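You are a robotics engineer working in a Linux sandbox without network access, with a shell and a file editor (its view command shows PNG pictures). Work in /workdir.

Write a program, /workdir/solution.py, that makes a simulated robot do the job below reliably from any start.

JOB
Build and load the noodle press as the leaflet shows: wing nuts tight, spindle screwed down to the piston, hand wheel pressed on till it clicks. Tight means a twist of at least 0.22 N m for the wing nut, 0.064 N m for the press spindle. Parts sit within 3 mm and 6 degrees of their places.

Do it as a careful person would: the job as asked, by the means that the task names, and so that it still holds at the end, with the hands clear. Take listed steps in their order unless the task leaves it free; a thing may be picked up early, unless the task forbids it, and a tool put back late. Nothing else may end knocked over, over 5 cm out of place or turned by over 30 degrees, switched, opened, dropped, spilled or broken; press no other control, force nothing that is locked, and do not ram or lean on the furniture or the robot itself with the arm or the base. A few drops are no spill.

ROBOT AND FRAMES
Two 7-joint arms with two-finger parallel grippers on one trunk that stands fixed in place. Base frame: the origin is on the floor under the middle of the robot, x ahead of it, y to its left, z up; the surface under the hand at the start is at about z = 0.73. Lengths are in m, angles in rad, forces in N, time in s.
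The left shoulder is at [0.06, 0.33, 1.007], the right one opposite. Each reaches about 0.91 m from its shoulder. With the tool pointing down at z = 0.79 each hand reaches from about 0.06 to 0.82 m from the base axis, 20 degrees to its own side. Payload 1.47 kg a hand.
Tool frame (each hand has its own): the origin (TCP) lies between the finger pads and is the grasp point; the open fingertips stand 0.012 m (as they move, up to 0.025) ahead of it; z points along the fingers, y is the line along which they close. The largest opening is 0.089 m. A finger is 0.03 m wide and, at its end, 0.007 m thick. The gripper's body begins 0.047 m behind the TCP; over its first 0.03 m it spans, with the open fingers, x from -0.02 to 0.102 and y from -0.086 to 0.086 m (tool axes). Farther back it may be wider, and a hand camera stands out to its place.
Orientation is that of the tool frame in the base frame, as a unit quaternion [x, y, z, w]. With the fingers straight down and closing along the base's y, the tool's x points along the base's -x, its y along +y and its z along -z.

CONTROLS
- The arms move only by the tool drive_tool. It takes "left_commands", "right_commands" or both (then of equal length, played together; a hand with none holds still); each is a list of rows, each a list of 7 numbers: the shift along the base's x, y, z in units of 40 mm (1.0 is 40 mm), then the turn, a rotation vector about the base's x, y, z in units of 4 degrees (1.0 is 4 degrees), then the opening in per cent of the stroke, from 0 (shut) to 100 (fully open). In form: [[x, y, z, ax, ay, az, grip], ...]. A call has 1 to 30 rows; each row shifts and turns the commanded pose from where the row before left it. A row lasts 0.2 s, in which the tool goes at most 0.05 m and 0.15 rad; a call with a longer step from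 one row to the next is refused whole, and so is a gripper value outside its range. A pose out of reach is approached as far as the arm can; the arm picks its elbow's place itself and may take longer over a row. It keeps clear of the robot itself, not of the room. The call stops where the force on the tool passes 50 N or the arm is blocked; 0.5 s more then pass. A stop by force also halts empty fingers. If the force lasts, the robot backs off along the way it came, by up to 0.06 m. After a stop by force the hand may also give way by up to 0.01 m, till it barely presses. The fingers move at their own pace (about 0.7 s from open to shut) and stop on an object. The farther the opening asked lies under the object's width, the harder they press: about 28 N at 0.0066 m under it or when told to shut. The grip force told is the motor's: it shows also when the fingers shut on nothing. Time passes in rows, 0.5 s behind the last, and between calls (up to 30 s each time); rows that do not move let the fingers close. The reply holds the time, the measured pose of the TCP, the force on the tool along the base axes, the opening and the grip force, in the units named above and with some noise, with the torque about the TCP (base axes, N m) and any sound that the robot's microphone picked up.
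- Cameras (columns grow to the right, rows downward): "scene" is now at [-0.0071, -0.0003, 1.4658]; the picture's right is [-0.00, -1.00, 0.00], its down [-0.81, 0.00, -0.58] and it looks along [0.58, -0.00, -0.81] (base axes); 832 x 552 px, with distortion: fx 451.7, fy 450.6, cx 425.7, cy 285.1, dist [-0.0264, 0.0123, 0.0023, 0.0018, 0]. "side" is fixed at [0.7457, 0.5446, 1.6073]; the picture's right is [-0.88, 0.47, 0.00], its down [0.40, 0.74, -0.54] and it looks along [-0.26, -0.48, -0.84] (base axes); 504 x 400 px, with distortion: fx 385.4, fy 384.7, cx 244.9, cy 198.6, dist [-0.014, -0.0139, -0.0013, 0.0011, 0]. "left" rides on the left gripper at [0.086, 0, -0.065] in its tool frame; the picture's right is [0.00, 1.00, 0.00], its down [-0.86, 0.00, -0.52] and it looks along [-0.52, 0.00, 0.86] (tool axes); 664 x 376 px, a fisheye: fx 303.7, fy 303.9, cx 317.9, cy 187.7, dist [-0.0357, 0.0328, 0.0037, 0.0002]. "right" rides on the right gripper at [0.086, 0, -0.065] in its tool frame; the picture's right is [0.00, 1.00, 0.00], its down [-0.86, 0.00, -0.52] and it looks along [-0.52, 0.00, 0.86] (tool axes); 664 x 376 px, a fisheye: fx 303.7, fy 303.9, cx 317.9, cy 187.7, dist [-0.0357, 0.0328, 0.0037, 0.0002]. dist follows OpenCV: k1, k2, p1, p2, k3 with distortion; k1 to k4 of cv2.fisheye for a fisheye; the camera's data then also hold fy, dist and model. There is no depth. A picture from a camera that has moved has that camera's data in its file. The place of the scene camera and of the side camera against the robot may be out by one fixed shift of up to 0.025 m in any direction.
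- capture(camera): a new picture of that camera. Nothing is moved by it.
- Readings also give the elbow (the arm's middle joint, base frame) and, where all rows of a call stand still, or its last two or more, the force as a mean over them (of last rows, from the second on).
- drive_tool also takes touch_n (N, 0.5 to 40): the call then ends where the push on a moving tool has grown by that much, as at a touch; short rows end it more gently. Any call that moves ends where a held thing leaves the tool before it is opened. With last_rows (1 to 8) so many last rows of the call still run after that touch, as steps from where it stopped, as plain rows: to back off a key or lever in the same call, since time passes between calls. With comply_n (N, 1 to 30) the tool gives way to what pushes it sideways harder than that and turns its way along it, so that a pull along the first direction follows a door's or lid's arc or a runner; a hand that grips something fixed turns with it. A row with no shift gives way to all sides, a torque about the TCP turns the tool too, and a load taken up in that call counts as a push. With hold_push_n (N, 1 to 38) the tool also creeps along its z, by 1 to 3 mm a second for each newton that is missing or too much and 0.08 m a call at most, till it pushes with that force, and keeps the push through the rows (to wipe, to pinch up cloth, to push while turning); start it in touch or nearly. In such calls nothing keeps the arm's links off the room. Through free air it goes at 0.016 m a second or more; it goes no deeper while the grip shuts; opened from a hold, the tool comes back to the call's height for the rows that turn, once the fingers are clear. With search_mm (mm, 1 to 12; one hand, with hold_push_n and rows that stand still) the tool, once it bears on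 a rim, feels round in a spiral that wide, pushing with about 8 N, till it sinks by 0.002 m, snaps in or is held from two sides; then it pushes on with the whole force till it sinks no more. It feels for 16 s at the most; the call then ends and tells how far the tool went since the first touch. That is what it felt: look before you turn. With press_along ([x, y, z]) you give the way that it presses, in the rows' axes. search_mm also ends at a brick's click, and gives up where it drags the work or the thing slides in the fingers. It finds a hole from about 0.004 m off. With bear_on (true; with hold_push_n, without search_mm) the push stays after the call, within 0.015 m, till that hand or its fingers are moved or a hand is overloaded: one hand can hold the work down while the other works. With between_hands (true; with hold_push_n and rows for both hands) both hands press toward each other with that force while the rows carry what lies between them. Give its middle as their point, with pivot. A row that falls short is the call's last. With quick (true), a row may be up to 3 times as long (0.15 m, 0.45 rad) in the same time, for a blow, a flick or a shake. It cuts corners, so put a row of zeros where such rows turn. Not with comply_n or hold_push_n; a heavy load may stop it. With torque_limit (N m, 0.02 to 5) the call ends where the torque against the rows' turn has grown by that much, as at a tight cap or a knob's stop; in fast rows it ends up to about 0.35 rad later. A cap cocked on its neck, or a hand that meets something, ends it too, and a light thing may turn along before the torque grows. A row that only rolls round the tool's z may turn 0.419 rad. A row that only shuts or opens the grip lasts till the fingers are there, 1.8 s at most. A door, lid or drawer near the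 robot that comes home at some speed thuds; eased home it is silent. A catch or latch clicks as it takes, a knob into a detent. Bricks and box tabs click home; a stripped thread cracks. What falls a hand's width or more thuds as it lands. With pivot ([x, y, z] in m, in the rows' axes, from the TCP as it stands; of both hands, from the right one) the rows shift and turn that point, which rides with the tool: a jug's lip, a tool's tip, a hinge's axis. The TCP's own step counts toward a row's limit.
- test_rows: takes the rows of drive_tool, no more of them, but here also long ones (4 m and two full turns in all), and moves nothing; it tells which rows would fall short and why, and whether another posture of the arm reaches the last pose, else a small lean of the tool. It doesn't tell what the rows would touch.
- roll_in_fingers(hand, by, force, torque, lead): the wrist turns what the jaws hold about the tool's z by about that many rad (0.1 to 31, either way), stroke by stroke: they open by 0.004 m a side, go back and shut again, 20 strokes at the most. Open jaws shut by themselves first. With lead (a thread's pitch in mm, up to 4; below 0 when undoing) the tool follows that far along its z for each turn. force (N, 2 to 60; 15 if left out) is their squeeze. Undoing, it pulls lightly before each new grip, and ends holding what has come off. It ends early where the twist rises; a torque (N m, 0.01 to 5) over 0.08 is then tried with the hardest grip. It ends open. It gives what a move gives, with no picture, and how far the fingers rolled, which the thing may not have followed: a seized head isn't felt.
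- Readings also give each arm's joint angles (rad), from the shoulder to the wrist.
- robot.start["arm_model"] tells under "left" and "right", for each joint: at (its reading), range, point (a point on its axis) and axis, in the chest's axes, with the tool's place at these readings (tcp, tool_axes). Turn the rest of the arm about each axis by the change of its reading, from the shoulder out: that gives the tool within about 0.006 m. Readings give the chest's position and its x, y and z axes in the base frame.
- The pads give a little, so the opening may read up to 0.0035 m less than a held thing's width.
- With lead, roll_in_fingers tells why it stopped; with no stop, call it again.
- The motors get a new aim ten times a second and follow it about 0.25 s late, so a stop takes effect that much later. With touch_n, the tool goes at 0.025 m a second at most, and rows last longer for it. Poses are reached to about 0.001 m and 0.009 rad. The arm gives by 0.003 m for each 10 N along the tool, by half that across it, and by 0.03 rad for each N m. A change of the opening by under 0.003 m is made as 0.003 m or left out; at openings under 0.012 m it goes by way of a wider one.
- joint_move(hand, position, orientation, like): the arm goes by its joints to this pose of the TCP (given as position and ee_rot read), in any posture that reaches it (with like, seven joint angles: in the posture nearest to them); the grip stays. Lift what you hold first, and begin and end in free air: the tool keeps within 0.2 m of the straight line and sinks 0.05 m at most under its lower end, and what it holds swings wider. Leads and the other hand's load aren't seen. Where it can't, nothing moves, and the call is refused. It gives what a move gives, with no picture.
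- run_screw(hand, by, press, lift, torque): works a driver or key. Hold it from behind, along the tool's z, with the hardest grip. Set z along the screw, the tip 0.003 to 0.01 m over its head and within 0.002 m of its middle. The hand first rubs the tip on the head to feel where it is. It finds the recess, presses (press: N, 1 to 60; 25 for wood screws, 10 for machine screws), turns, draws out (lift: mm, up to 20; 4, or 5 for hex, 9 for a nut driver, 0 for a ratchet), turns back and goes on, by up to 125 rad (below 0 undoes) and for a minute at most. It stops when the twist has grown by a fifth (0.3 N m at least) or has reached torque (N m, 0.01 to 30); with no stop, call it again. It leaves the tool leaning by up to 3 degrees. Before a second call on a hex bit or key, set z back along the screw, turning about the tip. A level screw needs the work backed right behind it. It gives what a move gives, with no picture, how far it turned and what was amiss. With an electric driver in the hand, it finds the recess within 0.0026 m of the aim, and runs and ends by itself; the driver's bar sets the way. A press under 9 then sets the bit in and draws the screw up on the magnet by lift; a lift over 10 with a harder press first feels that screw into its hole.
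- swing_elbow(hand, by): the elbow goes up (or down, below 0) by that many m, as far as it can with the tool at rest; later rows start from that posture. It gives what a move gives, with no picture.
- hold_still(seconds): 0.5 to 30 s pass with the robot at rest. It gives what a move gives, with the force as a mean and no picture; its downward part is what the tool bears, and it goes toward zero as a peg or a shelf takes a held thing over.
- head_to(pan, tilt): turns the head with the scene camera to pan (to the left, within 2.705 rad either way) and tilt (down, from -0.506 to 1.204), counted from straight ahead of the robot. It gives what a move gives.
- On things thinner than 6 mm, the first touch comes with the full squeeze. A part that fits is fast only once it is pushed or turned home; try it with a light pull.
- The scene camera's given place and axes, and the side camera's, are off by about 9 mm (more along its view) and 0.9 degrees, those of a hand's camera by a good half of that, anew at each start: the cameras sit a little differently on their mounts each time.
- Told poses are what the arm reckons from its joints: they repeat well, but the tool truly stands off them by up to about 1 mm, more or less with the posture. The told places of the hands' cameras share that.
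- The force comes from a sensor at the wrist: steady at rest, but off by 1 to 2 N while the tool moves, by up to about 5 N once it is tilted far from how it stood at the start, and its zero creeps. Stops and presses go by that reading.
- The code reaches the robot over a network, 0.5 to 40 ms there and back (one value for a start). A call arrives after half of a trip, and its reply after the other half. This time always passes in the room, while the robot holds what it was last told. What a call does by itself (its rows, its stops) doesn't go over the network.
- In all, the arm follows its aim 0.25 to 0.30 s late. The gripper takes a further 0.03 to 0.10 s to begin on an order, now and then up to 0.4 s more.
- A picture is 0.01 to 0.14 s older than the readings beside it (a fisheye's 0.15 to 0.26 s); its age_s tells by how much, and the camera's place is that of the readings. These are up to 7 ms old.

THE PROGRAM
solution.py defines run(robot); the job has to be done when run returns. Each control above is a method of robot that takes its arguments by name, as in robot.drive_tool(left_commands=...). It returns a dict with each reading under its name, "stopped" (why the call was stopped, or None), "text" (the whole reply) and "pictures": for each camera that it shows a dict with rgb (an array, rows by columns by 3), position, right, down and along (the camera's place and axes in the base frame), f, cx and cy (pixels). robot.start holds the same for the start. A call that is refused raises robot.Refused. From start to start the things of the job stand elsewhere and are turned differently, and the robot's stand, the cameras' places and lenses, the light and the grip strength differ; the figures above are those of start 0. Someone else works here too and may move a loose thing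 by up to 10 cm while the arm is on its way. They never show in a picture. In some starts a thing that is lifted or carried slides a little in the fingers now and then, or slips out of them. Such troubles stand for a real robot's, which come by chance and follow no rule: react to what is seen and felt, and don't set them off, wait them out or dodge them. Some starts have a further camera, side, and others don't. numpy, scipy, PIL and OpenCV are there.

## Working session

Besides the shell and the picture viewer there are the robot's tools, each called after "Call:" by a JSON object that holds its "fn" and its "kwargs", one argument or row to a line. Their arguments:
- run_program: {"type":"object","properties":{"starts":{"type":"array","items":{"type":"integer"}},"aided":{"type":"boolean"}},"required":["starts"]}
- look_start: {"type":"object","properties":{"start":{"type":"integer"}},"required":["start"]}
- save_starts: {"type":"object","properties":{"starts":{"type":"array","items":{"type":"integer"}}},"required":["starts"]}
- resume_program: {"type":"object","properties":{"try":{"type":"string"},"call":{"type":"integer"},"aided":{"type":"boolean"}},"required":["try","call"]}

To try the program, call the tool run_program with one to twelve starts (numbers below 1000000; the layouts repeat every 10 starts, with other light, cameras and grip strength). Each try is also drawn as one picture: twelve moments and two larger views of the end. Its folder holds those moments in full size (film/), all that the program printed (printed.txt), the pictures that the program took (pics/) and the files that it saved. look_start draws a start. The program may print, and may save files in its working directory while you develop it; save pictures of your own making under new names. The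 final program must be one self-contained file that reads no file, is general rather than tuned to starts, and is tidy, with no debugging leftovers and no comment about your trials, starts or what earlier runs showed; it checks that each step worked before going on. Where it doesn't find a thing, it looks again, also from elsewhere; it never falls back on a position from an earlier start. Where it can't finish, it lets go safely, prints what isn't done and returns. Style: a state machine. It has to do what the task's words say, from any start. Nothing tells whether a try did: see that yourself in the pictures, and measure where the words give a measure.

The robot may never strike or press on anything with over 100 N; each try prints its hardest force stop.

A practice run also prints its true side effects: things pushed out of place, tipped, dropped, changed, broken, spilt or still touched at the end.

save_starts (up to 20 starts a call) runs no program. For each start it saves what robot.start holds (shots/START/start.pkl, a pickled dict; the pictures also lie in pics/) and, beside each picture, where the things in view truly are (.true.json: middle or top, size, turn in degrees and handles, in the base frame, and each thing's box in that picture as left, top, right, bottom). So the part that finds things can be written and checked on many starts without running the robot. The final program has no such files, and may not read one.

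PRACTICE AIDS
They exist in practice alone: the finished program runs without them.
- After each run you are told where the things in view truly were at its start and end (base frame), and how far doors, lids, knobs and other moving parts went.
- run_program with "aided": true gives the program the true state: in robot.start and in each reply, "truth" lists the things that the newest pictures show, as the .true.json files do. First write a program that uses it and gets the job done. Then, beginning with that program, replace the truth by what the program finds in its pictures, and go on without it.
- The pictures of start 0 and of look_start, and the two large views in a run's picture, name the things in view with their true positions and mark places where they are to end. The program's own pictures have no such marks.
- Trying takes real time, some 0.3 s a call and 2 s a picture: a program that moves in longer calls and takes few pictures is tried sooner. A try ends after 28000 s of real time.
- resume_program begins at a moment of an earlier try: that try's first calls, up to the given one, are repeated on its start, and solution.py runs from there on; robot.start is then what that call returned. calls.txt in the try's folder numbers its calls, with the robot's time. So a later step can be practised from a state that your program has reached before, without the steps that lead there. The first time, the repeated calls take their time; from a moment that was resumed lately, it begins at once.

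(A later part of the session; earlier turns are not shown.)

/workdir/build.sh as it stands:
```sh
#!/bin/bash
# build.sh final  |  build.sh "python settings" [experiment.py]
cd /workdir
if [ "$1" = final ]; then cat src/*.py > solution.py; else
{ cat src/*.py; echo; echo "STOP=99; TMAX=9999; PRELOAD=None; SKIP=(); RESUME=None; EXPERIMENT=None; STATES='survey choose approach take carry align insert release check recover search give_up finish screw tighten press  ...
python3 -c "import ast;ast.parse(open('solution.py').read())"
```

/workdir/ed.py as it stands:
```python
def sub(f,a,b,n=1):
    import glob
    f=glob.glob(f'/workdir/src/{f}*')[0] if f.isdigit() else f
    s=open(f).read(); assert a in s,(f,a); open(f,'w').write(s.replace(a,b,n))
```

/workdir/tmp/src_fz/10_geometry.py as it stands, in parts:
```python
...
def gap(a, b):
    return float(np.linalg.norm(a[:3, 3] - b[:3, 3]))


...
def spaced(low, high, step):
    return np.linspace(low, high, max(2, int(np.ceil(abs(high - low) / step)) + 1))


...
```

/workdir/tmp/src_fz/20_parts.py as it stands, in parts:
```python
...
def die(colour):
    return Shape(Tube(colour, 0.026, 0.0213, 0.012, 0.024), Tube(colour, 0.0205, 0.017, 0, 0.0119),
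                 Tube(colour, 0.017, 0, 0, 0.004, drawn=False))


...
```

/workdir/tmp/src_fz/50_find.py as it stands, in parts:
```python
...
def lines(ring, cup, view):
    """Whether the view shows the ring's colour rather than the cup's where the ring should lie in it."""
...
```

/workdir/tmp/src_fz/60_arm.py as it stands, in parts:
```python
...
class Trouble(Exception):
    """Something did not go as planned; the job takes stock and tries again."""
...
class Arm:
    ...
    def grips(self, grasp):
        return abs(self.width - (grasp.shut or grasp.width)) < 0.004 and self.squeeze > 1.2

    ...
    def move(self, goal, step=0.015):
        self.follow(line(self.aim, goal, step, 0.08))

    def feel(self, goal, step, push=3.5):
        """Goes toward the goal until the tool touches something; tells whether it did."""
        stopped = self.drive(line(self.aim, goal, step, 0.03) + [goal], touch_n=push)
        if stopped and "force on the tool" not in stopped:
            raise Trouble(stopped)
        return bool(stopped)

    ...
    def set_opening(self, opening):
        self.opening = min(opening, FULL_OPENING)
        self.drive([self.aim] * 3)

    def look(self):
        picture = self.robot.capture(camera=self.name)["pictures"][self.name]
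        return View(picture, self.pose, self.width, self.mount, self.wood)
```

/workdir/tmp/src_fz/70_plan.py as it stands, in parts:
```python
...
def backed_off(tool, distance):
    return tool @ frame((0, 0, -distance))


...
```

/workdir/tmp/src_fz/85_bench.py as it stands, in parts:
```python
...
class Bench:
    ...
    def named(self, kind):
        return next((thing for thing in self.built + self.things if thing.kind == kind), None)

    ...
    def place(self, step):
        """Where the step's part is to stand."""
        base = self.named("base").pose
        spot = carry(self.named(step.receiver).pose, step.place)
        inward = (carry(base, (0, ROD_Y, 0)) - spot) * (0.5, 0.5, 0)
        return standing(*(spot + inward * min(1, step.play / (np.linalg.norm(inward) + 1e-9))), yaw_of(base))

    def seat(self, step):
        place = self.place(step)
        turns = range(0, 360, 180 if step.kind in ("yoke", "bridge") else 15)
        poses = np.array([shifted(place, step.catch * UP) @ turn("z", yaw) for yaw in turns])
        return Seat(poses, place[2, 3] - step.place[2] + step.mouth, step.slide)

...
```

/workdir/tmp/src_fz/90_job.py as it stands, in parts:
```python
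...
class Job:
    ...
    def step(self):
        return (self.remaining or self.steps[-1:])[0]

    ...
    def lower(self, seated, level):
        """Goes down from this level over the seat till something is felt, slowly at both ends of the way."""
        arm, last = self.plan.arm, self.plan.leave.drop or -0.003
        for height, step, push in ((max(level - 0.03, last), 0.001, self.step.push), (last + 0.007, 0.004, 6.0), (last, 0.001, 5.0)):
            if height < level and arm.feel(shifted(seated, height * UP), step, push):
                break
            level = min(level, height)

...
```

```bash
cd /workdir && cat > /tmp/e1.py <<'EOF'
from ed import sub
sub('90', '''        """Wipes the seal off the inner finger against the die's wall, till it is seen to lie in the die."""
        plan, arm, thing = self.plan, self.plan.arm, self.plan.thing
        seated, opening = arm.aim, arm.opening
        thing.pose, self.held = self.bench.place(self.step), None
        for spread in (0.022, 0.025, 0.028):
            arm.set_opening(opening)
            if gap(arm.aim, seated) > 0.01:
                arm.move(backed_off(seated, 0.03))
                arm.feel(seated, 0.001)
            arm.set_opening(opening + spread)
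            arm.set_opening(opening + 0.011)
            arm.move(backed_off(seated, 0.05), 0.008)
            if lines(thing, self.bench.named(self.step.receiver), arm.look()):
                return self.choose
        raise Trouble("the seal does not stay in the die")
''', '''        """Wipes the seal off the inner finger against the die's wall, till it is seen to lie in the die.
        The fingers open bit by bit, or the seal would tip up."""
        plan, arm, thing = self.plan, self.plan.arm, self.plan.thing
        seated, opening, held = arm.aim, arm.opening, self.held
        thing.pose, self.held = self.bench.place(self.step), None
        for spread in (0.022, 0.025, 0.028):
            arm.set_opening(opening)
            if gap(arm.aim, seated) > 0.01:
                arm.move(backed_off(seated, 0.03))
                arm.feel(seated, 0.001)
            for wider in (*spaced(0, spread, 0.004)[1:], 0.011):
                arm.set_opening(opening + wider)
            arm.move(backed_off(seated, 0.05), 0.008)
            if lines(thing, self.bench.named(self.step.receiver), arm.look()):
                return self.choose
        arm.set_opening(0)
        self.held = held if arm.grips(plan.grasp) else None
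        raise Trouble("the seal does not stay in the die")
''')
sub('90', '''            above, unloaded = arm.pose, (unloaded + arm.force) / 2
            self.lower(aimed, level)
''', '''            above = arm.pose
            if rim > plan.seat.mouth - seated_part_z - 0.001:
                unloaded = (unloaded + arm.force) / 2
            self.lower(aimed, level)
''')
EOF
PYTHONPATH=$PYTHONPATH:/workdir python3 /tmp/e1.py; grep -n "def spaced" -A5 src/10_geometry.py; grep -n "^insert\|^  #18[0-9]\|^  #19[0-9]" runs/032_start70/log.txt | cut -c1-200 | head -40
```

```text
56:def spaced(low, high, step):
57-    return np.linspace(low, high, max(2, int(np.ceil(abs(high - low) / step)) + 1))
58-
59-
60-def grid(*axes):
61-    return np.stack(np.meshgrid(*axes, indexing="ij"), -1).reshape(-1, len(axes))
114:insert [0] bowl #86
152:insert [1] copper die #106
190:insert [2] black die #126
235:insert [3] sieve #151
272:insert [4] short pillar #170
284:  #180 t361  l n10  [0.389, 0.0689, 0.8397] F [-0.42, 0.02, 0.29] T [0.04, -0.06, 0.0] w 0.034 0.0 q [   1   10   26   30 -129] 
286:  #181 capture
292:  #182 t366  l n3  [0.389, 0.0689, 0.8396] F [-0.31, -0.04, 0.25] T [0.03, -0.05, 0.01] w 0.034 0.1 q [   1   10   26   30 -129] 
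293:  #183 t372  l n30  [0.6512, 0.1932, 0.9608] F [0.1, -0.2, 0.2] T [0.02, 0.02, -0.01] w 0.0472 0.1 q [  8  17   9 -18  20] 
294:  #184 t376  l n15  [0.7241, 0.229, 0.8396] F [0.04, -0.16, -0.28] T [-0.01, 0.0, -0.01] w 0.0472 0.0 q [ 17  35  -6 -35  71] 
295:  #185 capture
298:  #186 t377  l n5  [0.7357, 0.2345, 0.8183] F [-0.02, -0.04, -0.05] T [-0.01, -0.01, -0.02] w 0.0472 0.1 q [ 17  39  -7 -35  71] 
299:  #187 t380  l n10 {'touch_n': 3.5} [0.7556, 0.2457, 0.7793] F [0.1, -0.1, -0.2] T [0.02, -0.01, 0.0] w 0.0472 0.1 q [ 14  46  -6 -36  72] 
300:  #188 t381  l n4  [0.7555, 0.2455, 0.7794] F [-0.12, -0.04, -0.16] T [0.02, -0.04, 0.0] w 0.0472 0.1 q [ 14  46  -6 -36  72] 
301:  #189 capture
303:  #190 t383  l n4  [0.7556, 0.2445, 0.7786] F [-0.1, 0.02, -0.18] T [-0.01, -0.02, -0.02] w 0.0472 0.2 q [ 14  47  -6 -36  72] 
304:  #191 t384  l n3  [0.7556, 0.2445, 0.7785] F [-0.12, 0.05, -0.17] T [0.02, -0.05, -0.02] w 0.0239 27.9 q [ 14  47  -6 -36  72] 
305:  #192 capture
308:  #193 t386  l n8  [0.7556, 0.2446, 0.8137] F [-0.18, -0.07, -0.3] T [-0.01, -0.03, -0.02] w 0.0239 27.4 q [ 14  43  -5 -35  69] 
309:  #194 t392  l n27  [0.5419, 0.0862, 1.002] F [0.21, -0.37, -0.3] T [0.02, 0.06, -0.03] w 0.0239 27.5 q [-23   1  43  32 -74] 
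310:  #195 capture
311:  #196 t394  l n4  [0.5498, 0.0574, 0.9876] F [0.72, -0.48, -0.46] T [0.03, 0.04, -0.02] w 0.0239 27.3 q [-21   6  44  28 -69] 
312:  #197 capture
317:insert [5] short pillar #197
318:  #198 t396  l n5  [0.5501, 0.0574, 0.9616] F [0.54, -0.19, -0.23] T [0.04, 0.05, -0.03] w 0.0239 28.3 q [-20   9  44  28 -71] 
319:  #199 t398  l n30 {'touch_n': 3.5} [0.55, 0.0574, 0.9529] F [0.3, -0.3, 0.2] T [0.03, 0.04, -0.04] w 0.0239 27.6 q [-19   9  44  28 -71] stopped in row 12 (left hand): the force on the tool chang
368:insert [5] short pillar #233
407:insert [5] short pillar #255
451:insert [6] yoke #280
```

```bash
cd /workdir && sed -n 317,352p runs/032_start70/log.txt | cut -c1-150
```

```text
insert [5] short pillar #197
  #198 t396  l n5  [0.5501, 0.0574, 0.9616] F [0.54, -0.19, -0.23] T [0.04, 0.05, -0.03] w 0.0239 28.3 q [-20   9  44  28 -71] 
  #199 t398  l n30 {'touch_n': 3.5} [0.55, 0.0574, 0.9529] F [0.3, -0.3, 0.2] T [0.03, 0.04, -0.04] w 0.0239 27.6 q [-19   9  44  28 -71] stopped in r
  #200 t400  l n4  [0.5486, 0.0571, 0.9614] F [0.11, -0.19, -0.21] T [0.02, 0.02, -0.02] w 0.0239 28.1 q [-19   8  44  27 -70] 
  #201 t406  l n30 {'touch_n': 3.5} [0.549, 0.0572, 0.9349] F [0.4, -0.1, -0.3] T [0.02, 0.04, -0.03] w 0.0239 28.4 q [-19  11  43  27 -71] stopped in
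  #202 t408  l n4  [0.549, 0.0571, 0.939] F [0.31, -0.08, -0.21] T [0.01, 0.02, -0.02] w 0.0239 27.8 q [-19  11  43  27 -71] 
  #203 t410  l n30 {'touch_n': 3.5} [0.5489, 0.0569, 0.9349] F [0.4, -0.1, -0.1] T [0.02, 0.04, -0.04] w 0.0239 27.6 q [-18  11  43  27 -71] stopped i
  #204 t411  l n4  [0.5495, 0.0576, 0.9389] F [-1.3, -1.02, -0.29] T [-0.03, 0.13, -0.06] w 0.0239 28.0 q [-19  11  44  28 -72] 
  #205 t413  l n30 {'touch_n': 3.5} [0.5493, 0.0577, 0.9351] F [-0.5, -1.0, 0.1] T [-0.01, 0.11, -0.06] w 0.0239 28.0 q [-19  11  44  28 -72] stopped 
  #206 capture
    inhand short pillar 0.0015 0.68 d [-0.06 -0.02 -0.48] rot [ 0.   -0.52 -0.  ]
    inhand short pillar 0.008 0.68 d [-0.06 -0.02 -0.48] rot [-0.   -0.52  0.  ]
  #207 t414  l n4  [0.5496, 0.0571, 0.9381] F [-2.18, -0.52, -1.01] T [0.03, 0.14, -0.07] w 0.0239 27.6 q [-19  11  43  27 -71] 
  #208 t416  l n30 {'touch_n': 3.5} [0.5496, 0.0572, 0.9379] F [-0.7, -0.5, -0.4] T [0.05, 0.09, -0.05] w 0.0239 28.3 q [-19  11  43  27 -72] stopped 
  #209 t417  l n4  [0.5496, 0.057, 0.938] F [-3.62, 0.43, -0.66] T [0.06, 0.2, -0.07] w 0.0239 27.9 q [-19  11  43  27 -72] 
  #210 t418  l n30 {'touch_n': 3.5} [0.5496, 0.0574, 0.9374] F [-2.7, 0.0, -0.6] T [0.08, 0.17, -0.06] w 0.0239 28.1 q [-19  11  43  27 -72] stopped i
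  #211 t420  l n4  [0.5496, 0.0571, 0.9376] F [-5.25, 0.83, -1.29] T [0.08, 0.29, -0.09] w 0.0239 27.7 q [-18  11  43  27 -71] 
  #212 t421  l n30 {'touch_n': 3.5} [0.5494, 0.0571, 0.9374] F [-3.8, 0.7, 0.6] T [0.12, 0.24, -0.07] w 0.0239 28.0 q [-18  11  43  27 -71] stopped in
  #213 t422  l n4  [0.5498, 0.0572, 0.9376] F [-5.04, -0.2, -1.69] T [0.04, 0.23, -0.09] w 0.0239 28.0 q [-18  11  43  27 -71] 
  #214 t424  l n30 {'touch_n': 3.5} [0.5498, 0.0573, 0.9377] F [-0.9, -0.2, -0.4] T [0.04, 0.09, -0.04] w 0.0239 28.4 q [-18  11  43  27 -71] stopped 
  #215 capture
    inhand short pillar 0.0015 0.69 d [-0.06  0.   -0.49] rot [-0.   -0.53 -0.  ]
    inhand short pillar 0.008 0.69 d [-0.06  0.   -0.49] rot [ 0.   -0.53 -0.  ]
  #216 t425  l n4  [0.5495, 0.0573, 0.9381] F [-1.9, -1.33, -0.6] T [0.0, 0.12, -0.05] w 0.0239 27.9 q [-19  11  43  27 -71] 
  #217 t427  l n30 {'touch_n': 3.5} [0.5494, 0.0576, 0.9353] F [-0.5, -1.0, 0.1] T [0.08, 0.07, -0.02] w 0.0239 28.1 q [-19  11  43  27 -72] stopped i
  #218 t428  l n4  [0.5497, 0.0575, 0.9374] F [-2.85, -1.64, -0.96] T [0.04, 0.15, -0.07] w 0.0239 28.0 q [-18  11  43  27 -71] 
  #219 t430  l n30 {'touch_n': 3.5} [0.5495, 0.0575, 0.9361] F [-2.0, -1.2, -0.8] T [0.01, 0.14, -0.07] w 0.0239 27.7 q [-18  11  43  27 -71] stopped 
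  #220 t431  l n4  [0.5497, 0.0574, 0.9373] F [-4.07, -2.28, -1.72] T [0.01, 0.17, -0.07] w 0.0239 27.8 q [-19  11  43  27 -72] 
  #221 t432  l n30 {'touch_n': 3.5} [0.5497, 0.0572, 0.9374] F [-0.8, -0.8, -0.3] T [0.03, 0.06, -0.03] w 0.0239 28.1 q [-18  11  43  27 -71] stopped 
  #222 t434  l n4  [0.5494, 0.0572, 0.9381] F [-3.7, 0.06, 0.28] T [0.07, 0.2, -0.08] w 0.0239 27.6 q [-18  11  43  27 -71] 
  #223 t436  l n30 {'touch_n': 3.5} [0.5496, 0.0573, 0.9353] F [-2.8, 0.2, 0.8] T [0.05, 0.14, -0.06] w 0.0239 27.7 q [-18  11  43  27 -71] stopped in
  #224 capture
    inhand short pillar 0.0015 0.71 d [-0.07  0.03 -0.5 ] rot [-0.   -0.55  0.  ]
    inhand short pillar 0.008 0.71 d [-0.07  0.03 -0.5 ] rot [ 0.   -0.55  0.  ]
  #225 t437  l n4  [0.5497, 0.0573, 0.9366] F [-4.51, -0.9, -1.7] T [0.05, 0.19, -0.09] w 0.0239 28.0 q [-18  11  43  27 -71] 
  #226 t438  l n30 {'touch_n': 3.5} [0.5496, 0.0573, 0.9365] F [-4.5, -0.7, 0.9] T [0.05, 0.22, -0.08] w 0.0239 27.5 q [-18  11  43  27 -72] stopped i
```

```bash
cd /workdir && cat > /tmp/e1.py <<'EOF'
from ed import sub
sub('90', '''            above = arm.pose
            if rim > plan.seat.mouth - seated_part_z - 0.001:
                unloaded = (unloaded + arm.force) / 2
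''', '''            above = arm.pose
            if level > mouth:
                unloaded = (unloaded + arm.force) / 2
''')
sub('90', '''        rim = plan.seat.mouth - plan.leave.part[2, 3]
        enough''', '''        rim = mouth = plan.seat.mouth - plan.leave.part[2, 3]
        enough''')
EOF
PYTHONPATH=$PYTHONPATH:/workdir python3 /tmp/e1.py; ./build.sh "STOP=6; RESUME=['032_start70']"
```

```text
(no output)
```

Call:
{"fn": "resume_program", "kwargs": {
  "try": "032_start70",
  "call": 181
}}

```text
start 70: the program ran to its end; ended at 430 s after 29 calls; force stops 0; side effects: none; picture: runs/036_start70/film.png
truly, at the start (base frame, m): noodle press base middle [0.456, 0.031, 0.818], turned 1.0 degrees; noodle bowl middle [0.58, 0.177, 0.744], turned -83.0 degrees; bamboo sieve middle [0.555, 0.314, 0.749], turned -61.0 degrees; short pillar middle [0.665, 0.088, 0.755], turned -99.0 degrees; long pillar middle [0.428, 0.248, 0.765], turned -55.0 degrees; short pillar middle [0.765, 0.251, 0.755], turned 142.0 degrees; long pillar middle [0.374, 0.172, 0.765], turned 70.0 degrees; ring yoke middle [0.69, -0.053, 0.736], turned -90.0 degrees; press bridge middle [0.768, -0.02, 0.74], turned -90.0 degrees; brass die middle [0.414, -0.338, 0.742], turned 101.0 degrees; copper die middle [0.55, -0.33, 0.742], turned 149.0 degrees; black die middle [0.597, -0.16, 0.742], turned 90.0 degrees; red seal middle [0.717, -0.232, 0.756], turned -87.0 degrees; brass barrel middle [0.637, 0.324, 0.755], turned 178.0 degrees; rice dough middle [0.904, 0.259, 0.754], turned -66.0 degrees; wooden piston middle [0.728, 0.381, 0.742], turned 96.0 degrees
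truly, at the end (base frame, m): noodle press base middle [0.456, 0.031, 0.818], turned 1.0 degrees; noodle bowl middle [0.456, 0.044, 0.758], turned -110.0 degrees; bamboo sieve middle [0.457, 0.045, 0.767], turned -91.0 degrees; short pillar middle [0.362, 0.043, 0.769], turned -170.0 degrees; long pillar middle [0.428, 0.248, 0.765], turned -55.0 degrees; short pillar middle [0.551, 0.045, 0.769], turned 33.0 degrees; long pillar middle [0.374, 0.172, 0.765], turned 70.0 degrees; ring yoke middle [0.69, -0.053, 0.736], turned -90.0 degrees; press bridge middle [0.768, -0.02, 0.74], turned -90.0 degrees; brass die middle [0.414, -0.338, 0.742], turned 101.0 degrees; copper die middle [0.369, -0.002, 0.756], turned -150.0 degrees; black die middle [0.544, 0.0, 0.756], turned 121.0 degrees; red seal middle [0.717, -0.232, 0.756], turned -87.0 degrees; brass barrel middle [0.637, 0.324, 0.755], turned 178.0 degrees; rice dough middle [0.904, 0.259, 0.754], turned -66.0 degrees; wooden piston middle [0.728, 0.381, 0.742], turned 96.0 degrees
done 6 t 430.5 cpu 5 MB 141
```

```bash
cd /workdir; grep -a -A14 "^insert" runs/036_start70/log.txt | cut -c1-150
```

```text
insert [5] short pillar #196
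  #197 t394  l n5  [0.5498, 0.0578, 0.9617] F [0.56, -0.16, -0.28] T [0.01, 0.04, -0.03] w 0.0239 28.3 q [-20   8  44  28 -70] 
  #198 t397  l n30 {'touch_n': 3.5} [0.5494, 0.0575, 0.9534] F [0.0, -0.5, -0.3] T [0.01, 0.04, -0.02] w 0.0239 28.1 q [-19   9  44  28 -71] stopped i
  #199 t399  l n4  [0.5494, 0.0574, 0.9613] F [0.38, -0.11, -0.27] T [0.02, 0.04, -0.03] w 0.0239 27.9 q [-20   8  44  29 -72] 
  #200 t401  l n30 {'touch_n': 3.5} [0.5493, 0.0575, 0.9532] F [0.4, -0.3, 0.1] T [0.01, 0.05, -0.04] w 0.0239 28.5 q [-20   9  44  29 -72] stopped in
  #201 t403  l n4  [0.5484, 0.0572, 0.9613] F [0.34, -0.13, -0.13] T [0.03, 0.06, -0.05] w 0.0239 28.1 q [-19   8  44  28 -70] 
  #202 t409  l n30 {'touch_n': 3.5} [0.5487, 0.0574, 0.9323] F [0.4, -0.1, -0.2] T [0.02, 0.05, -0.04] w 0.0239 28.6 q [-19  11  43  28 -72] 
  #203 t410  l n1 {'touch_n': 3.5} [0.5487, 0.0573, 0.9323] F [0.46, -0.13, -0.06] T [0.01, 0.06, -0.04] w 0.0239 28.1 q [-19  11  43  28 -72] 
  #204 t417  l n30 {'touch_n': 6.0} [0.5481, 0.0571, 0.8146] F [0.6, -0.3, 0.2] T [0.07, 0.07, -0.03] w 0.0239 27.6 q [-14  27  40  24 -76] 
  #205 t418  l n4 {'touch_n': 6.0} [0.5484, 0.057, 0.8034] F [0.5, -0.2, 0.1] T [0.05, 0.06, -0.03] w 0.0239 28.2 q [-13  29  40  24 -76] 
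  #206 t420  l n9 {'touch_n': 5.0} [0.5486, 0.0568, 0.7966] F [0.4, -0.2, 0.0] T [0.05, 0.06, -0.02] w 0.0239 27.8 q [-13  30  39  23 -76] 
    height short pillar 3.7 drop 3.0 off [-0.84 -0.63] calls 10 offset [1.13 3.67 0.2 ]
release [5] short pillar #206
  #207 t422  l n3  [0.5485, 0.0568, 0.7966] F [0.46, -0.19, 0.19] T [0.04, 0.06, -0.02] w 0.0332 0.1 q [-13  30  39  23 -76] 
  #208 t424  l n10  [0.5416, 0.0817, 0.8394] F [0.35, -0.26, 0.08] T [0.05, 0.05, -0.03] w 0.0332 0.1 q [-21  21  44  27 -79] 
```

```bash
cd /workdir && sed -n '/^loosen/,/^choose/p' runs/032_start72/log.txt | cut -c1-150 | head -40
cat > x_seal2.py <<'EOF'
def EXPERIMENT(job, state):
    arm = job.arms[1]; arm.aim = arm.pose; job.arms[0].aim = job.arms[0].pose
    seated = backed_off(arm.aim, -0.05)
    arm.opening = 0.032
    job.now = 'before'; arm.look()
    arm.set_opening(0.0215)
    arm.look()
    arm.move(backed_off(seated, 0.03))
    arm.feel(seated, 0.001)
    arm.look()
    for wider in (*spaced(0, 0.025, 0.004)[1:], 0.011):
        arm.set_opening(0.0215 + wider)
        arm.look()
    arm.move(backed_off(seated, 0.05), 0.008)
    arm.look()
    arm.set_opening(0)
    arm.look()
EOF
./build.sh "RESUME=['032_start72']" x_seal2.py
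```

```text
loosen [8] seal #236
  #237 t474  r n5  [0.5616, -0.0526, 0.8461] F [0.34, 0.33, 0.18] T [-0.06, 0.05, -0.01] w 0.0105 27.8 q [  0  32  34 -22  -4] 
  #238 t476  r n3  [0.5614, -0.0519, 0.8463] F [0.29, 0.28, 0.2] T [-0.05, 0.04, -0.02] w 0.0215 0.0 q [  0  32  34 -21  -4] 
insert [8] seal #238
  #239 t477  r n4  [0.558, -0.0477, 0.8471] F [0.26, 0.29, 0.24] T [-0.06, 0.04, -0.02] w 0.0215 0.1 q [  0  31  34 -21  -3] 
  #240 t481  r n21 {'touch_n': 3.5} [0.5581, -0.0479, 0.8319] F [-0.2, 0.3, 0.7] T [-0.03, 0.02, -0.02] w 0.0215 0.1 q [  1  33  34 -22  -3] stopped i
    height seal 0.8 drop 0.0 off [0.29 0.42] calls 2 offset [0.6  0.81 0.07]
wipe [8] seal #240
  #241 t482  r n3  [0.5581, -0.0479, 0.8319] F [0.02, 0.29, 0.58] T [-0.04, 0.02, -0.03] w 0.0215 0.0 q [  1  33  34 -22  -3] 
  #242 t484  r n3  [0.5577, -0.0476, 0.8319] F [-1.66, 1.79, 0.81] T [-0.01, 0.04, 0.0] w 0.044 0.1 q [  1  33  34 -22  -3] 
  #243 t485  r n3  [0.5574, -0.0482, 0.8319] F [-0.88, 1.23, 0.03] T [0.0, 0.05, -0.03] w 0.032 0.1 q [  1  33  34 -22  -3] 
  #244 t488  r n10  [0.5579, -0.0484, 0.8814] F [0.16, 0.3, 0.23] T [-0.07, 0.04, -0.02] w 0.032 0.0 q [ -1  28  36 -19  -6] 
  #245 capture
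  #246 t489  r n3  [0.5579, -0.0484, 0.8814] F [0.23, 0.33, 0.2] T [-0.04, 0.03, -0.02] w 0.022 0.0 q [ -1  28  36 -19  -6] 
  #247 t491  r n5  [0.5581, -0.0484, 0.8618] F [0.23, 0.33, 0.25] T [-0.07, 0.02, -0.02] w 0.022 0.0 q [  0  30  35 -20  -4] 
  #248 t497  r n30 {'touch_n': 3.5} [0.5579, -0.0481, 0.8333] F [0.3, 0.2, 0.3] T [-0.03, 0.05, -0.01] w 0.022 0.0 q [  1  32  33 -22  -3] stopped in 
  #249 t499  r n3  [0.5577, -0.0478, 0.8337] F [-0.19, 0.65, 0.65] T [-0.03, 0.02, 0.0] w 0.0455 0.2 q [  1  32  33 -22  -3] 
  #250 t500  r n3  [0.5577, -0.0479, 0.8337] F [0.1, 0.31, 0.39] T [-0.03, 0.02, -0.02] w 0.0328 0.1 q [  1  32  33 -22  -3] 
  #251 t503  r n10  [0.5578, -0.0484, 0.8817] F [0.16, 0.21, 0.29] T [-0.04, 0.04, -0.02] w 0.0328 0.0 q [  0  28  35 -19  -5] 
  #252 capture
choose [8] seal #252
```

Call:
{"fn": "resume_program", "kwargs": {
  "try": "032_start72",
  "call": 245
}}

```text
start 72: the program ran to its end; ended at 511 s after 26 calls; force stops 0; side effects: none; picture: runs/037_start72/film.png
truly, at the start (base frame, m): noodle press base middle [0.56, -0.063, 0.818], turned -88.0 degrees; noodle bowl middle [0.33, 0.102, 0.744], turned -74.0 degrees; bamboo sieve middle [0.44, 0.366, 0.749], turned -87.0 degrees; short pillar middle [0.584, 0.129, 0.755], turned -59.0 degrees; long pillar middle [0.578, 0.208, 0.765], turned -27.0 degrees; short pillar middle [0.866, 0.302, 0.755], turned 169.0 degrees; long pillar middle [0.489, 0.255, 0.765], turned -165.0 degrees; ring yoke middle [0.689, -0.014, 0.736], turned -88.0 degrees; press bridge middle [0.761, 0.036, 0.74], turned -93.0 degrees; brass die middle [0.413, -0.098, 0.742], turned -148.0 degrees; copper die middle [0.485, -0.362, 0.742], turned -24.0 degrees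; black die middle [0.564, -0.278, 0.742], turned 16.0 degrees; red seal middle [0.721, -0.245, 0.756], turned -90.0 degrees; brass barrel middle [0.585, 0.325, 0.755], turned -7.0 degrees; rice dough middle [0.627, 0.385, 0.754], turned 40.0 degrees; wooden piston middle [0.737, 0.341, 0.742], turned -125.0 degrees
truly, at the end (base frame, m): noodle press base middle [0.56, -0.063, 0.818], turned -88.0 degrees; noodle bowl middle [0.573, -0.064, 0.758], turned -178.0 degrees; bamboo sieve middle [0.573, -0.063, 0.767], turned -131.0 degrees; short pillar middle [0.57, 0.033, 0.769], turned 55.0 degrees; long pillar middle [0.578, 0.208, 0.765], turned -27.0 degrees; short pillar middle [0.576, -0.158, 0.769], turned 162.0 degrees; long pillar middle [0.489, 0.255, 0.765], turned -165.0 degrees; ring yoke middle [0.573, -0.063, 0.8], turned 92.0 degrees; press bridge middle [0.761, 0.036, 0.74], turned -93.0 degrees; brass die middle [0.574, -0.064, 0.806], turned -144.0 degrees; copper die middle [0.525, 0.024, 0.756], turned 38.0 degrees; black die middle [0.531, -0.152, 0.756], turned 47.0 degrees; red seal middle [0.574, -0.064, 0.808], turned -132.0 degrees; brass barrel middle [0.585, 0.325, 0.755], turned -7.0 degrees; rice dough middle [0.627, 0.385, 0.754], turned 40.0 degrees; wooden piston middle [0.737, 0.341, 0.742], turned -125.0 degrees
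done 8 t 511.2 cpu 1 MB 134
```

```bash
cd /workdir && cut -c1-150 runs/037_start72/log.txt | grep -v capture; cat zoom.py; python3 zoom.py 037_start72
```

```text
/workdir/runs/037_start72
  #254 t489  r n3  [0.5576, -0.0482, 0.881] F [0.24, 0.33, 0.22] T [-0.06, 0.04, -0.02] w 0.0213 0.1 q [  0  28  36 -19  -5] 
  #256 t491  r n5  [0.5578, -0.0484, 0.8607] F [0.26, 0.27, 0.22] T [-0.04, 0.04, -0.01] w 0.0213 0.1 q [  0  30  35 -20  -5] 
  #257 t498  r n30 {'touch_n': 3.5} [0.5581, -0.0481, 0.8349] F [0.0, 0.2, 0.9] T [-0.02, 0.03, -0.02] w 0.0213 0.0 q [  1  32  33 -22  -4] stopped in
  #259 t499  r n3  [0.5581, -0.0481, 0.8348] F [0.17, 0.17, 0.53] T [-0.03, 0.03, -0.02] w 0.0253 0.0 q [  1  32  33 -22  -4] 
  #261 t500  r n3  [0.5581, -0.0482, 0.8348] F [0.22, 0.15, 0.41] T [-0.01, 0.03, -0.02] w 0.028 0.1 q [  1  32  33 -22  -4] 
  #263 t501  r n3  [0.5581, -0.0482, 0.8348] F [0.21, 0.13, 0.41] T [-0.02, 0.02, -0.01] w 0.032 0.1 q [  1  32  33 -22  -4] 
  #265 t502  r n3  [0.5581, -0.0481, 0.8348] F [0.21, 0.16, 0.43] T [-0.04, 0.02, -0.01] w 0.036 0.1 q [  1  32  33 -22  -4] 
  #267 t504  r n3  [0.5581, -0.0481, 0.8348] F [0.23, 0.17, 0.43] T [-0.02, 0.03, -0.02] w 0.0393 0.1 q [  1  32  33 -22  -4] 
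  #269 t505  r n3  [0.5581, -0.0482, 0.8348] F [0.22, 0.16, 0.41] T [-0.01, 0.01, -0.01] w 0.0432 0.1 q [  1  32  33 -22  -4] 
  #271 t506  r n3  [0.5581, -0.0482, 0.8348] F [0.24, 0.16, 0.4] T [-0.02, 0.01, -0.01] w 0.046 0.0 q [  1  32  33 -22  -4] 
  #273 t507  r n3  [0.5581, -0.0481, 0.8348] F [0.22, 0.15, 0.39] T [-0.01, 0.0, -0.01] w 0.032 0.0 q [  1  32  33 -22  -4] 
  #275 t510  r n9  [0.5571, -0.0485, 0.8814] F [0.16, 0.3, 0.35] T [-0.04, 0.05, -0.02] w 0.032 0.2 q [  0  28  35 -19  -6] 
  #277 t511  r n3  [0.5571, -0.0486, 0.8813] F [0.26, 0.34, 0.28] T [-0.06, 0.04, -0.02] w 0.0 21.2 q [  0  28  35 -19  -6] 
exec(open('/workdir/vis.py').read())
Ls=looks(sys.argv[1]); ims=[]
for n in (map(int,sys.argv[2:]) if sys.argv[2:] else Ls):
    im=(255*(np.array(Image.open(Ls[n]['file'][:-4]+'png').convert('RGB'))/255)**0.8).astype(np.uint8)[185:325,270:450]
    ims.append(label(np.ascontiguousarray(cv2.resize(im,None,fx=2.5,fy=2.5,interpolation=cv2.INTER_CUBIC)),f"{n} {Ls[n]['state']}"))
sheet(ims,4)
```

View /workdir/tmp/a.png

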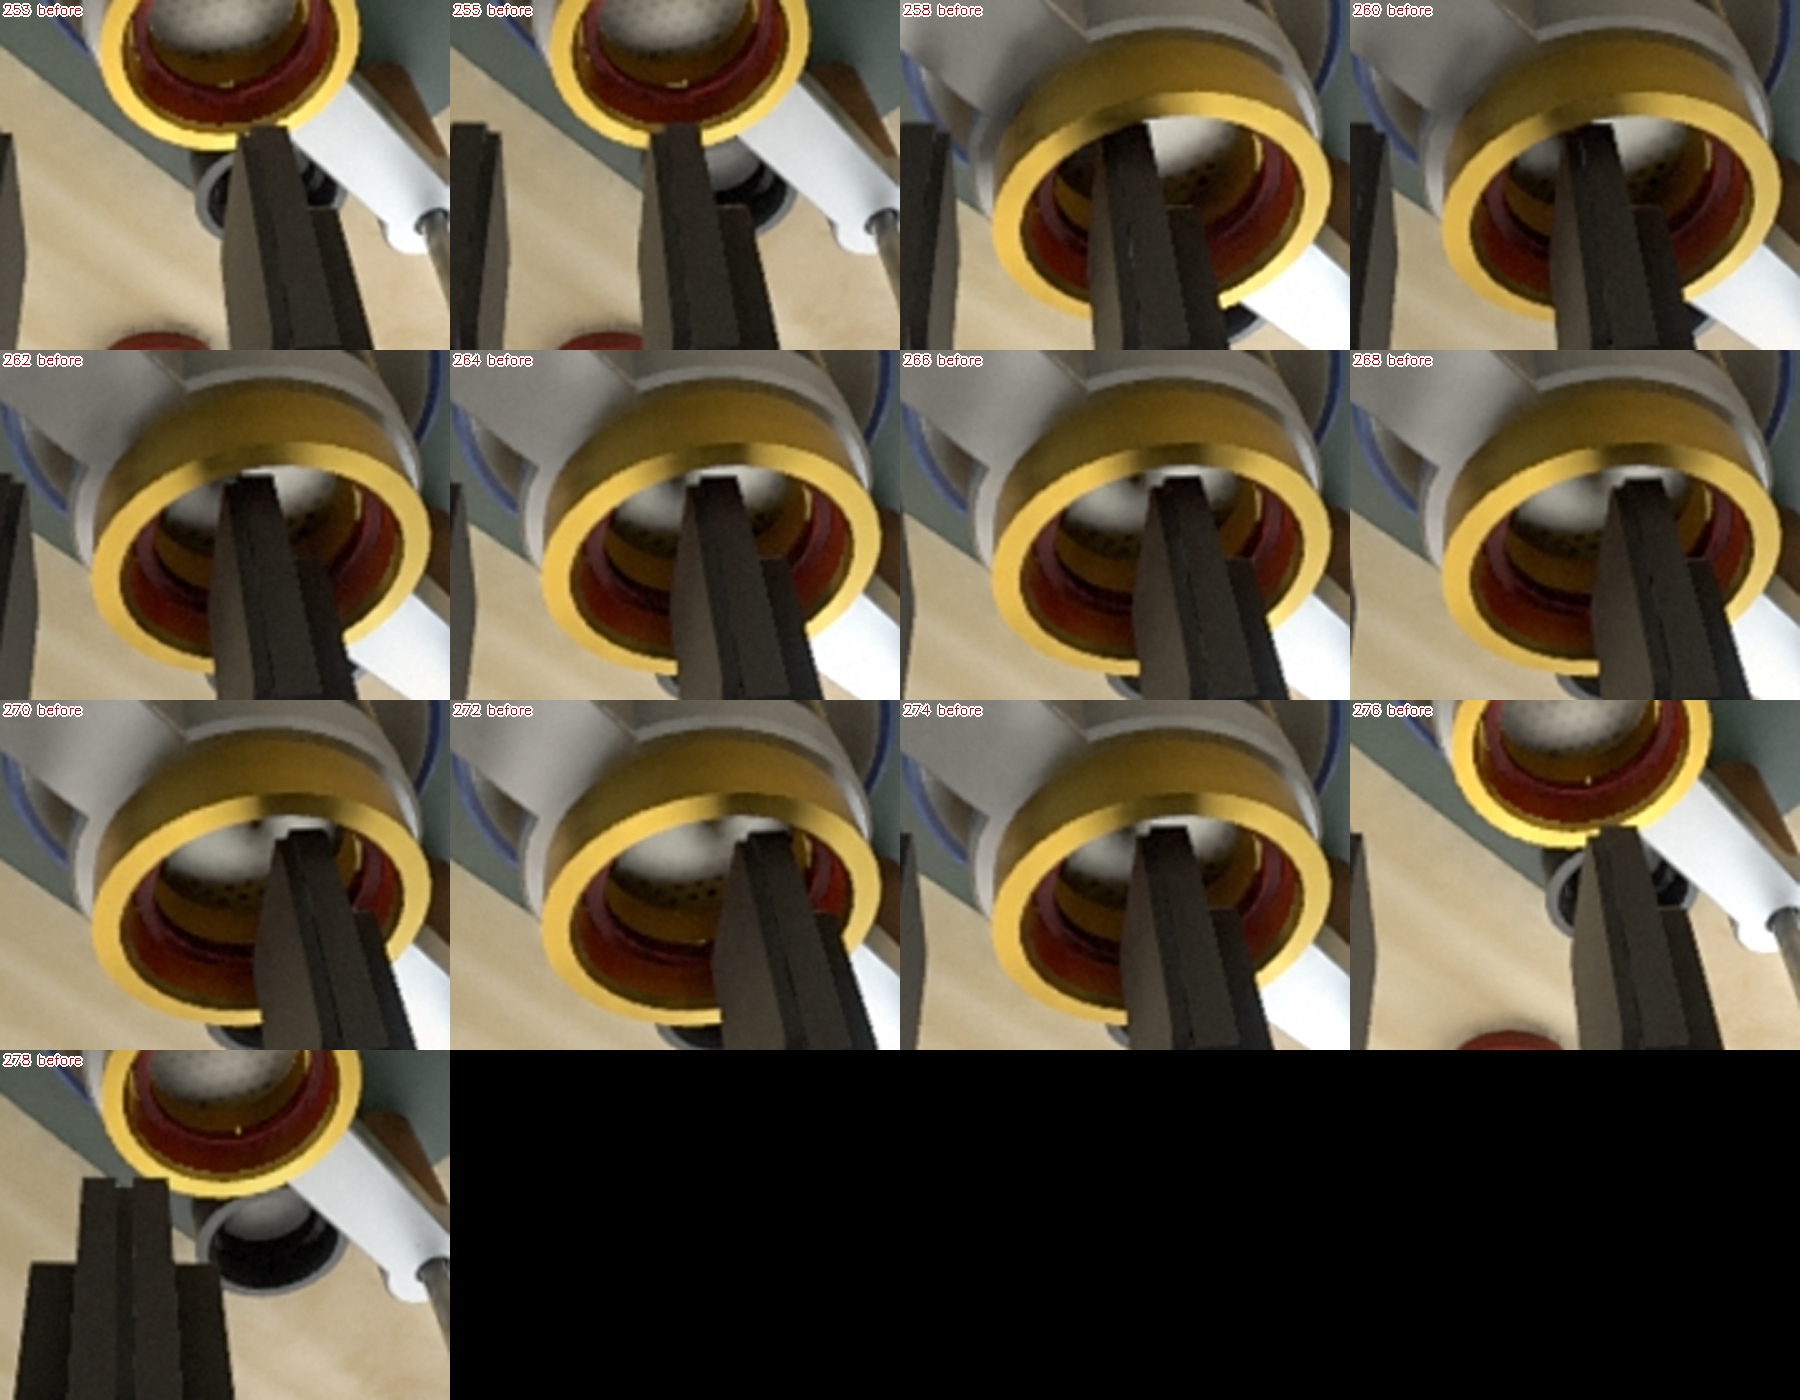

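```bash
cd /workdir && ls runs/031_start72 | head; sed -n 232,275p runs/031_start72/calls.txt | cut -c1-170
```

```text
calls.txt
film
film.png
pics
printed.txt
solution.py
232 463.7 s capture
233 465.3 s drive_tool
234 465.3 s capture
235 467.5 s drive_tool
236 470.9 s drive_tool
237 470.9 s capture
238 472.4 s drive_tool
239 472.4 s capture
240 474.1 s drive_tool
241 477.5 s drive_tool
242 478.8 s drive_tool
243 481.4 s drive_tool
244 481.4 s capture
245 483.3 s drive_tool
246 487.3 s drive_tool
247 487.3 s capture
248 488.9 s drive_tool
249 491.5 s drive_tool
250 492.9 s drive_tool
251 492.9 s capture
252 494.3 s drive_tool
253 497.9 s drive_tool
254 499.2 s drive_tool
255 499.2 s capture
256 501.4 s drive_tool
257 505.7 s drive_tool
258 505.7 s capture
259 507.1 s drive_tool
260 507.1 s capture
261 508.9 s drive_tool
262 510.2 s drive_tool
263 511.6 s drive_tool
264 515.9 s drive_tool
265 517.1 s drive_tool
266 518.5 s drive_tool
267 519.8 s drive_tool
268 522.4 s drive_tool
269 522.4 s capture
270 523.8 s drive_tool
271 525.4 s drive_tool
272 530.6 s drive_tool
273 532.2 s drive_tool
274 533.5 s drive_tool
275 535.9 s drive_tool
```

Call:
{"fn": "resume_program", "kwargs": {
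  "try": "031_start72",
  "call": 269
}}

```text
start 72: the program ran to its end; ended at 547 s after 26 calls; force stops 0; side effects: np seal is still touched; picture: runs/038_start72/film.png
truly, at the start (base frame, m): noodle press base middle [0.56, -0.063, 0.818], turned -88.0 degrees; noodle bowl middle [0.33, 0.102, 0.744], turned -74.0 degrees; bamboo sieve middle [0.44, 0.366, 0.749], turned -87.0 degrees; short pillar middle [0.584, 0.129, 0.755], turned -59.0 degrees; long pillar middle [0.578, 0.208, 0.765], turned -27.0 degrees; short pillar middle [0.866, 0.302, 0.755], turned 169.0 degrees; long pillar middle [0.489, 0.255, 0.765], turned -165.0 degrees; ring yoke middle [0.689, -0.014, 0.736], turned -88.0 degrees; press bridge middle [0.761, 0.036, 0.74], turned -93.0 degrees; brass die middle [0.413, -0.098, 0.742], turned -148.0 degrees; copper die middle [0.485, -0.362, 0.742], turned -24.0 degrees; black die middle [0.564, -0.278, 0.742], turned 16.0 degrees; red seal middle [0.721, -0.245, 0.756], turned -90.0 degrees; brass barrel middle [0.585, 0.325, 0.755], turned -7.0 degrees; rice dough middle [0.627, 0.385, 0.754], turned 40.0 degrees; wooden piston middle [0.737, 0.341, 0.742], turned -125.0 degrees
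truly, at the end (base frame, m): noodle press base middle [0.56, -0.063, 0.818], turned -88.0 degrees; noodle bowl middle [0.574, -0.064, 0.758], turned -177.0 degrees; bamboo sieve middle [0.574, -0.063, 0.767], turned -130.0 degrees; short pillar middle [0.57, 0.033, 0.769], turned 54.0 degrees; long pillar middle [0.578, 0.208, 0.765], turned -27.0 degrees; short pillar middle [0.577, -0.157, 0.769], turned 162.0 degrees; long pillar middle [0.489, 0.255, 0.765], turned -165.0 degrees; ring yoke middle [0.573, -0.063, 0.8], turned -88.0 degrees; press bridge middle [0.761, 0.036, 0.74], turned -93.0 degrees; brass die middle [0.574, -0.064, 0.806], turned -144.0 degrees; copper die middle [0.525, 0.024, 0.756], turned 38.0 degrees; black die middle [0.531, -0.152, 0.756], turned 48.0 degrees; red seal middle [0.567, -0.058, 0.855], turned -143.0 degrees; brass barrel middle [0.585, 0.325, 0.755], turned -7.0 degrees; rice dough middle [0.627, 0.385, 0.754], turned 40.0 degrees; wooden piston middle [0.737, 0.341, 0.742], turned -125.0 degrees
done 8 t 546.8 cpu 2 MB 135
```

```bash
cd /workdir && cut -c1-150 runs/038_start72/log.txt | grep -v capture; python3 zoom.py 038_start72
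```

```text
/workdir/runs/038_start72
  #254 t524  r n3  [0.5572, -0.0478, 0.8811] F [0.24, 0.14, 0.25] T [-0.02, 0.02, -0.02] w 0.0215 0.1 q [  9  26  24 -12  -9] 
  #256 t526  r n5  [0.557, -0.0481, 0.8609] F [0.43, 0.26, 0.32] T [-0.03, 0.04, -0.01] w 0.0215 0.1 q [  9  27  23 -13  -9] 
  #257 t532  r n30 {'touch_n': 3.5} [0.5576, -0.048, 0.8331] F [0.3, 0.3, 0.5] T [-0.05, 0.05, -0.01] w 0.0215 0.0 q [ 10  30  23 -15  -8] stopped in 
  #259 t534  r n3  [0.5577, -0.0479, 0.8332] F [0.41, 0.27, 0.47] T [-0.04, 0.07, -0.02] w 0.0245 0.0 q [ 10  30  23 -15  -8] 
  #261 t535  r n3  [0.5574, -0.0476, 0.8334] F [-0.75, 1.25, 0.67] T [-0.02, 0.05, -0.01] w 0.0285 0.1 q [ 10  30  23 -14  -8] 
  #263 t536  r n3  [0.5571, -0.0474, 0.8337] F [-1.08, 1.56, 0.81] T [-0.01, 0.08, -0.02] w 0.032 0.1 q [ 10  30  23 -14  -8] 
  #265 t538  r n3  [0.5572, -0.0474, 0.8339] F [-1.34, 1.61, 0.9] T [-0.03, 0.09, -0.02] w 0.036 0.1 q [ 10  30  23 -14  -8] 
  #267 t539  r n3  [0.5569, -0.0472, 0.8339] F [-1.25, 1.61, 0.68] T [-0.01, 0.08, -0.02] w 0.0393 0.0 q [ 10  30  23 -14  -8] 
  #269 t540  r n3  [0.5569, -0.0474, 0.8342] F [-0.69, 2.37, 0.55] T [-0.01, 0.06, 0.02] w 0.0435 0.0 q [ 10  30  23 -15  -8] 
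  #271 t541  r n3  [0.5571, -0.0475, 0.8338] F [-1.12, 2.16, 1.0] T [-0.02, 0.07, -0.02] w 0.0467 0.1 q [ 10  30  23 -15  -8] 
  #273 t542  r n3  [0.5568, -0.0472, 0.8336] F [-0.62, 1.0, 0.27] T [0.0, 0.09, -0.02] w 0.0315 0.1 q [ 10  30  23 -15  -8] 
  #275 t545  r n10  [0.5571, -0.0481, 0.8818] F [0.38, 0.2, 0.29] T [-0.04, 0.06, -0.02] w 0.032 0.0 q [  9  26  24 -12  -9] 
  #277 t547  r n3  [0.5571, -0.0481, 0.8818] F [0.43, 0.27, 0.23] T [-0.05, 0.07, -0.01] w 0.0105 28.4 q [  9  26  24 -12  -9] 
```

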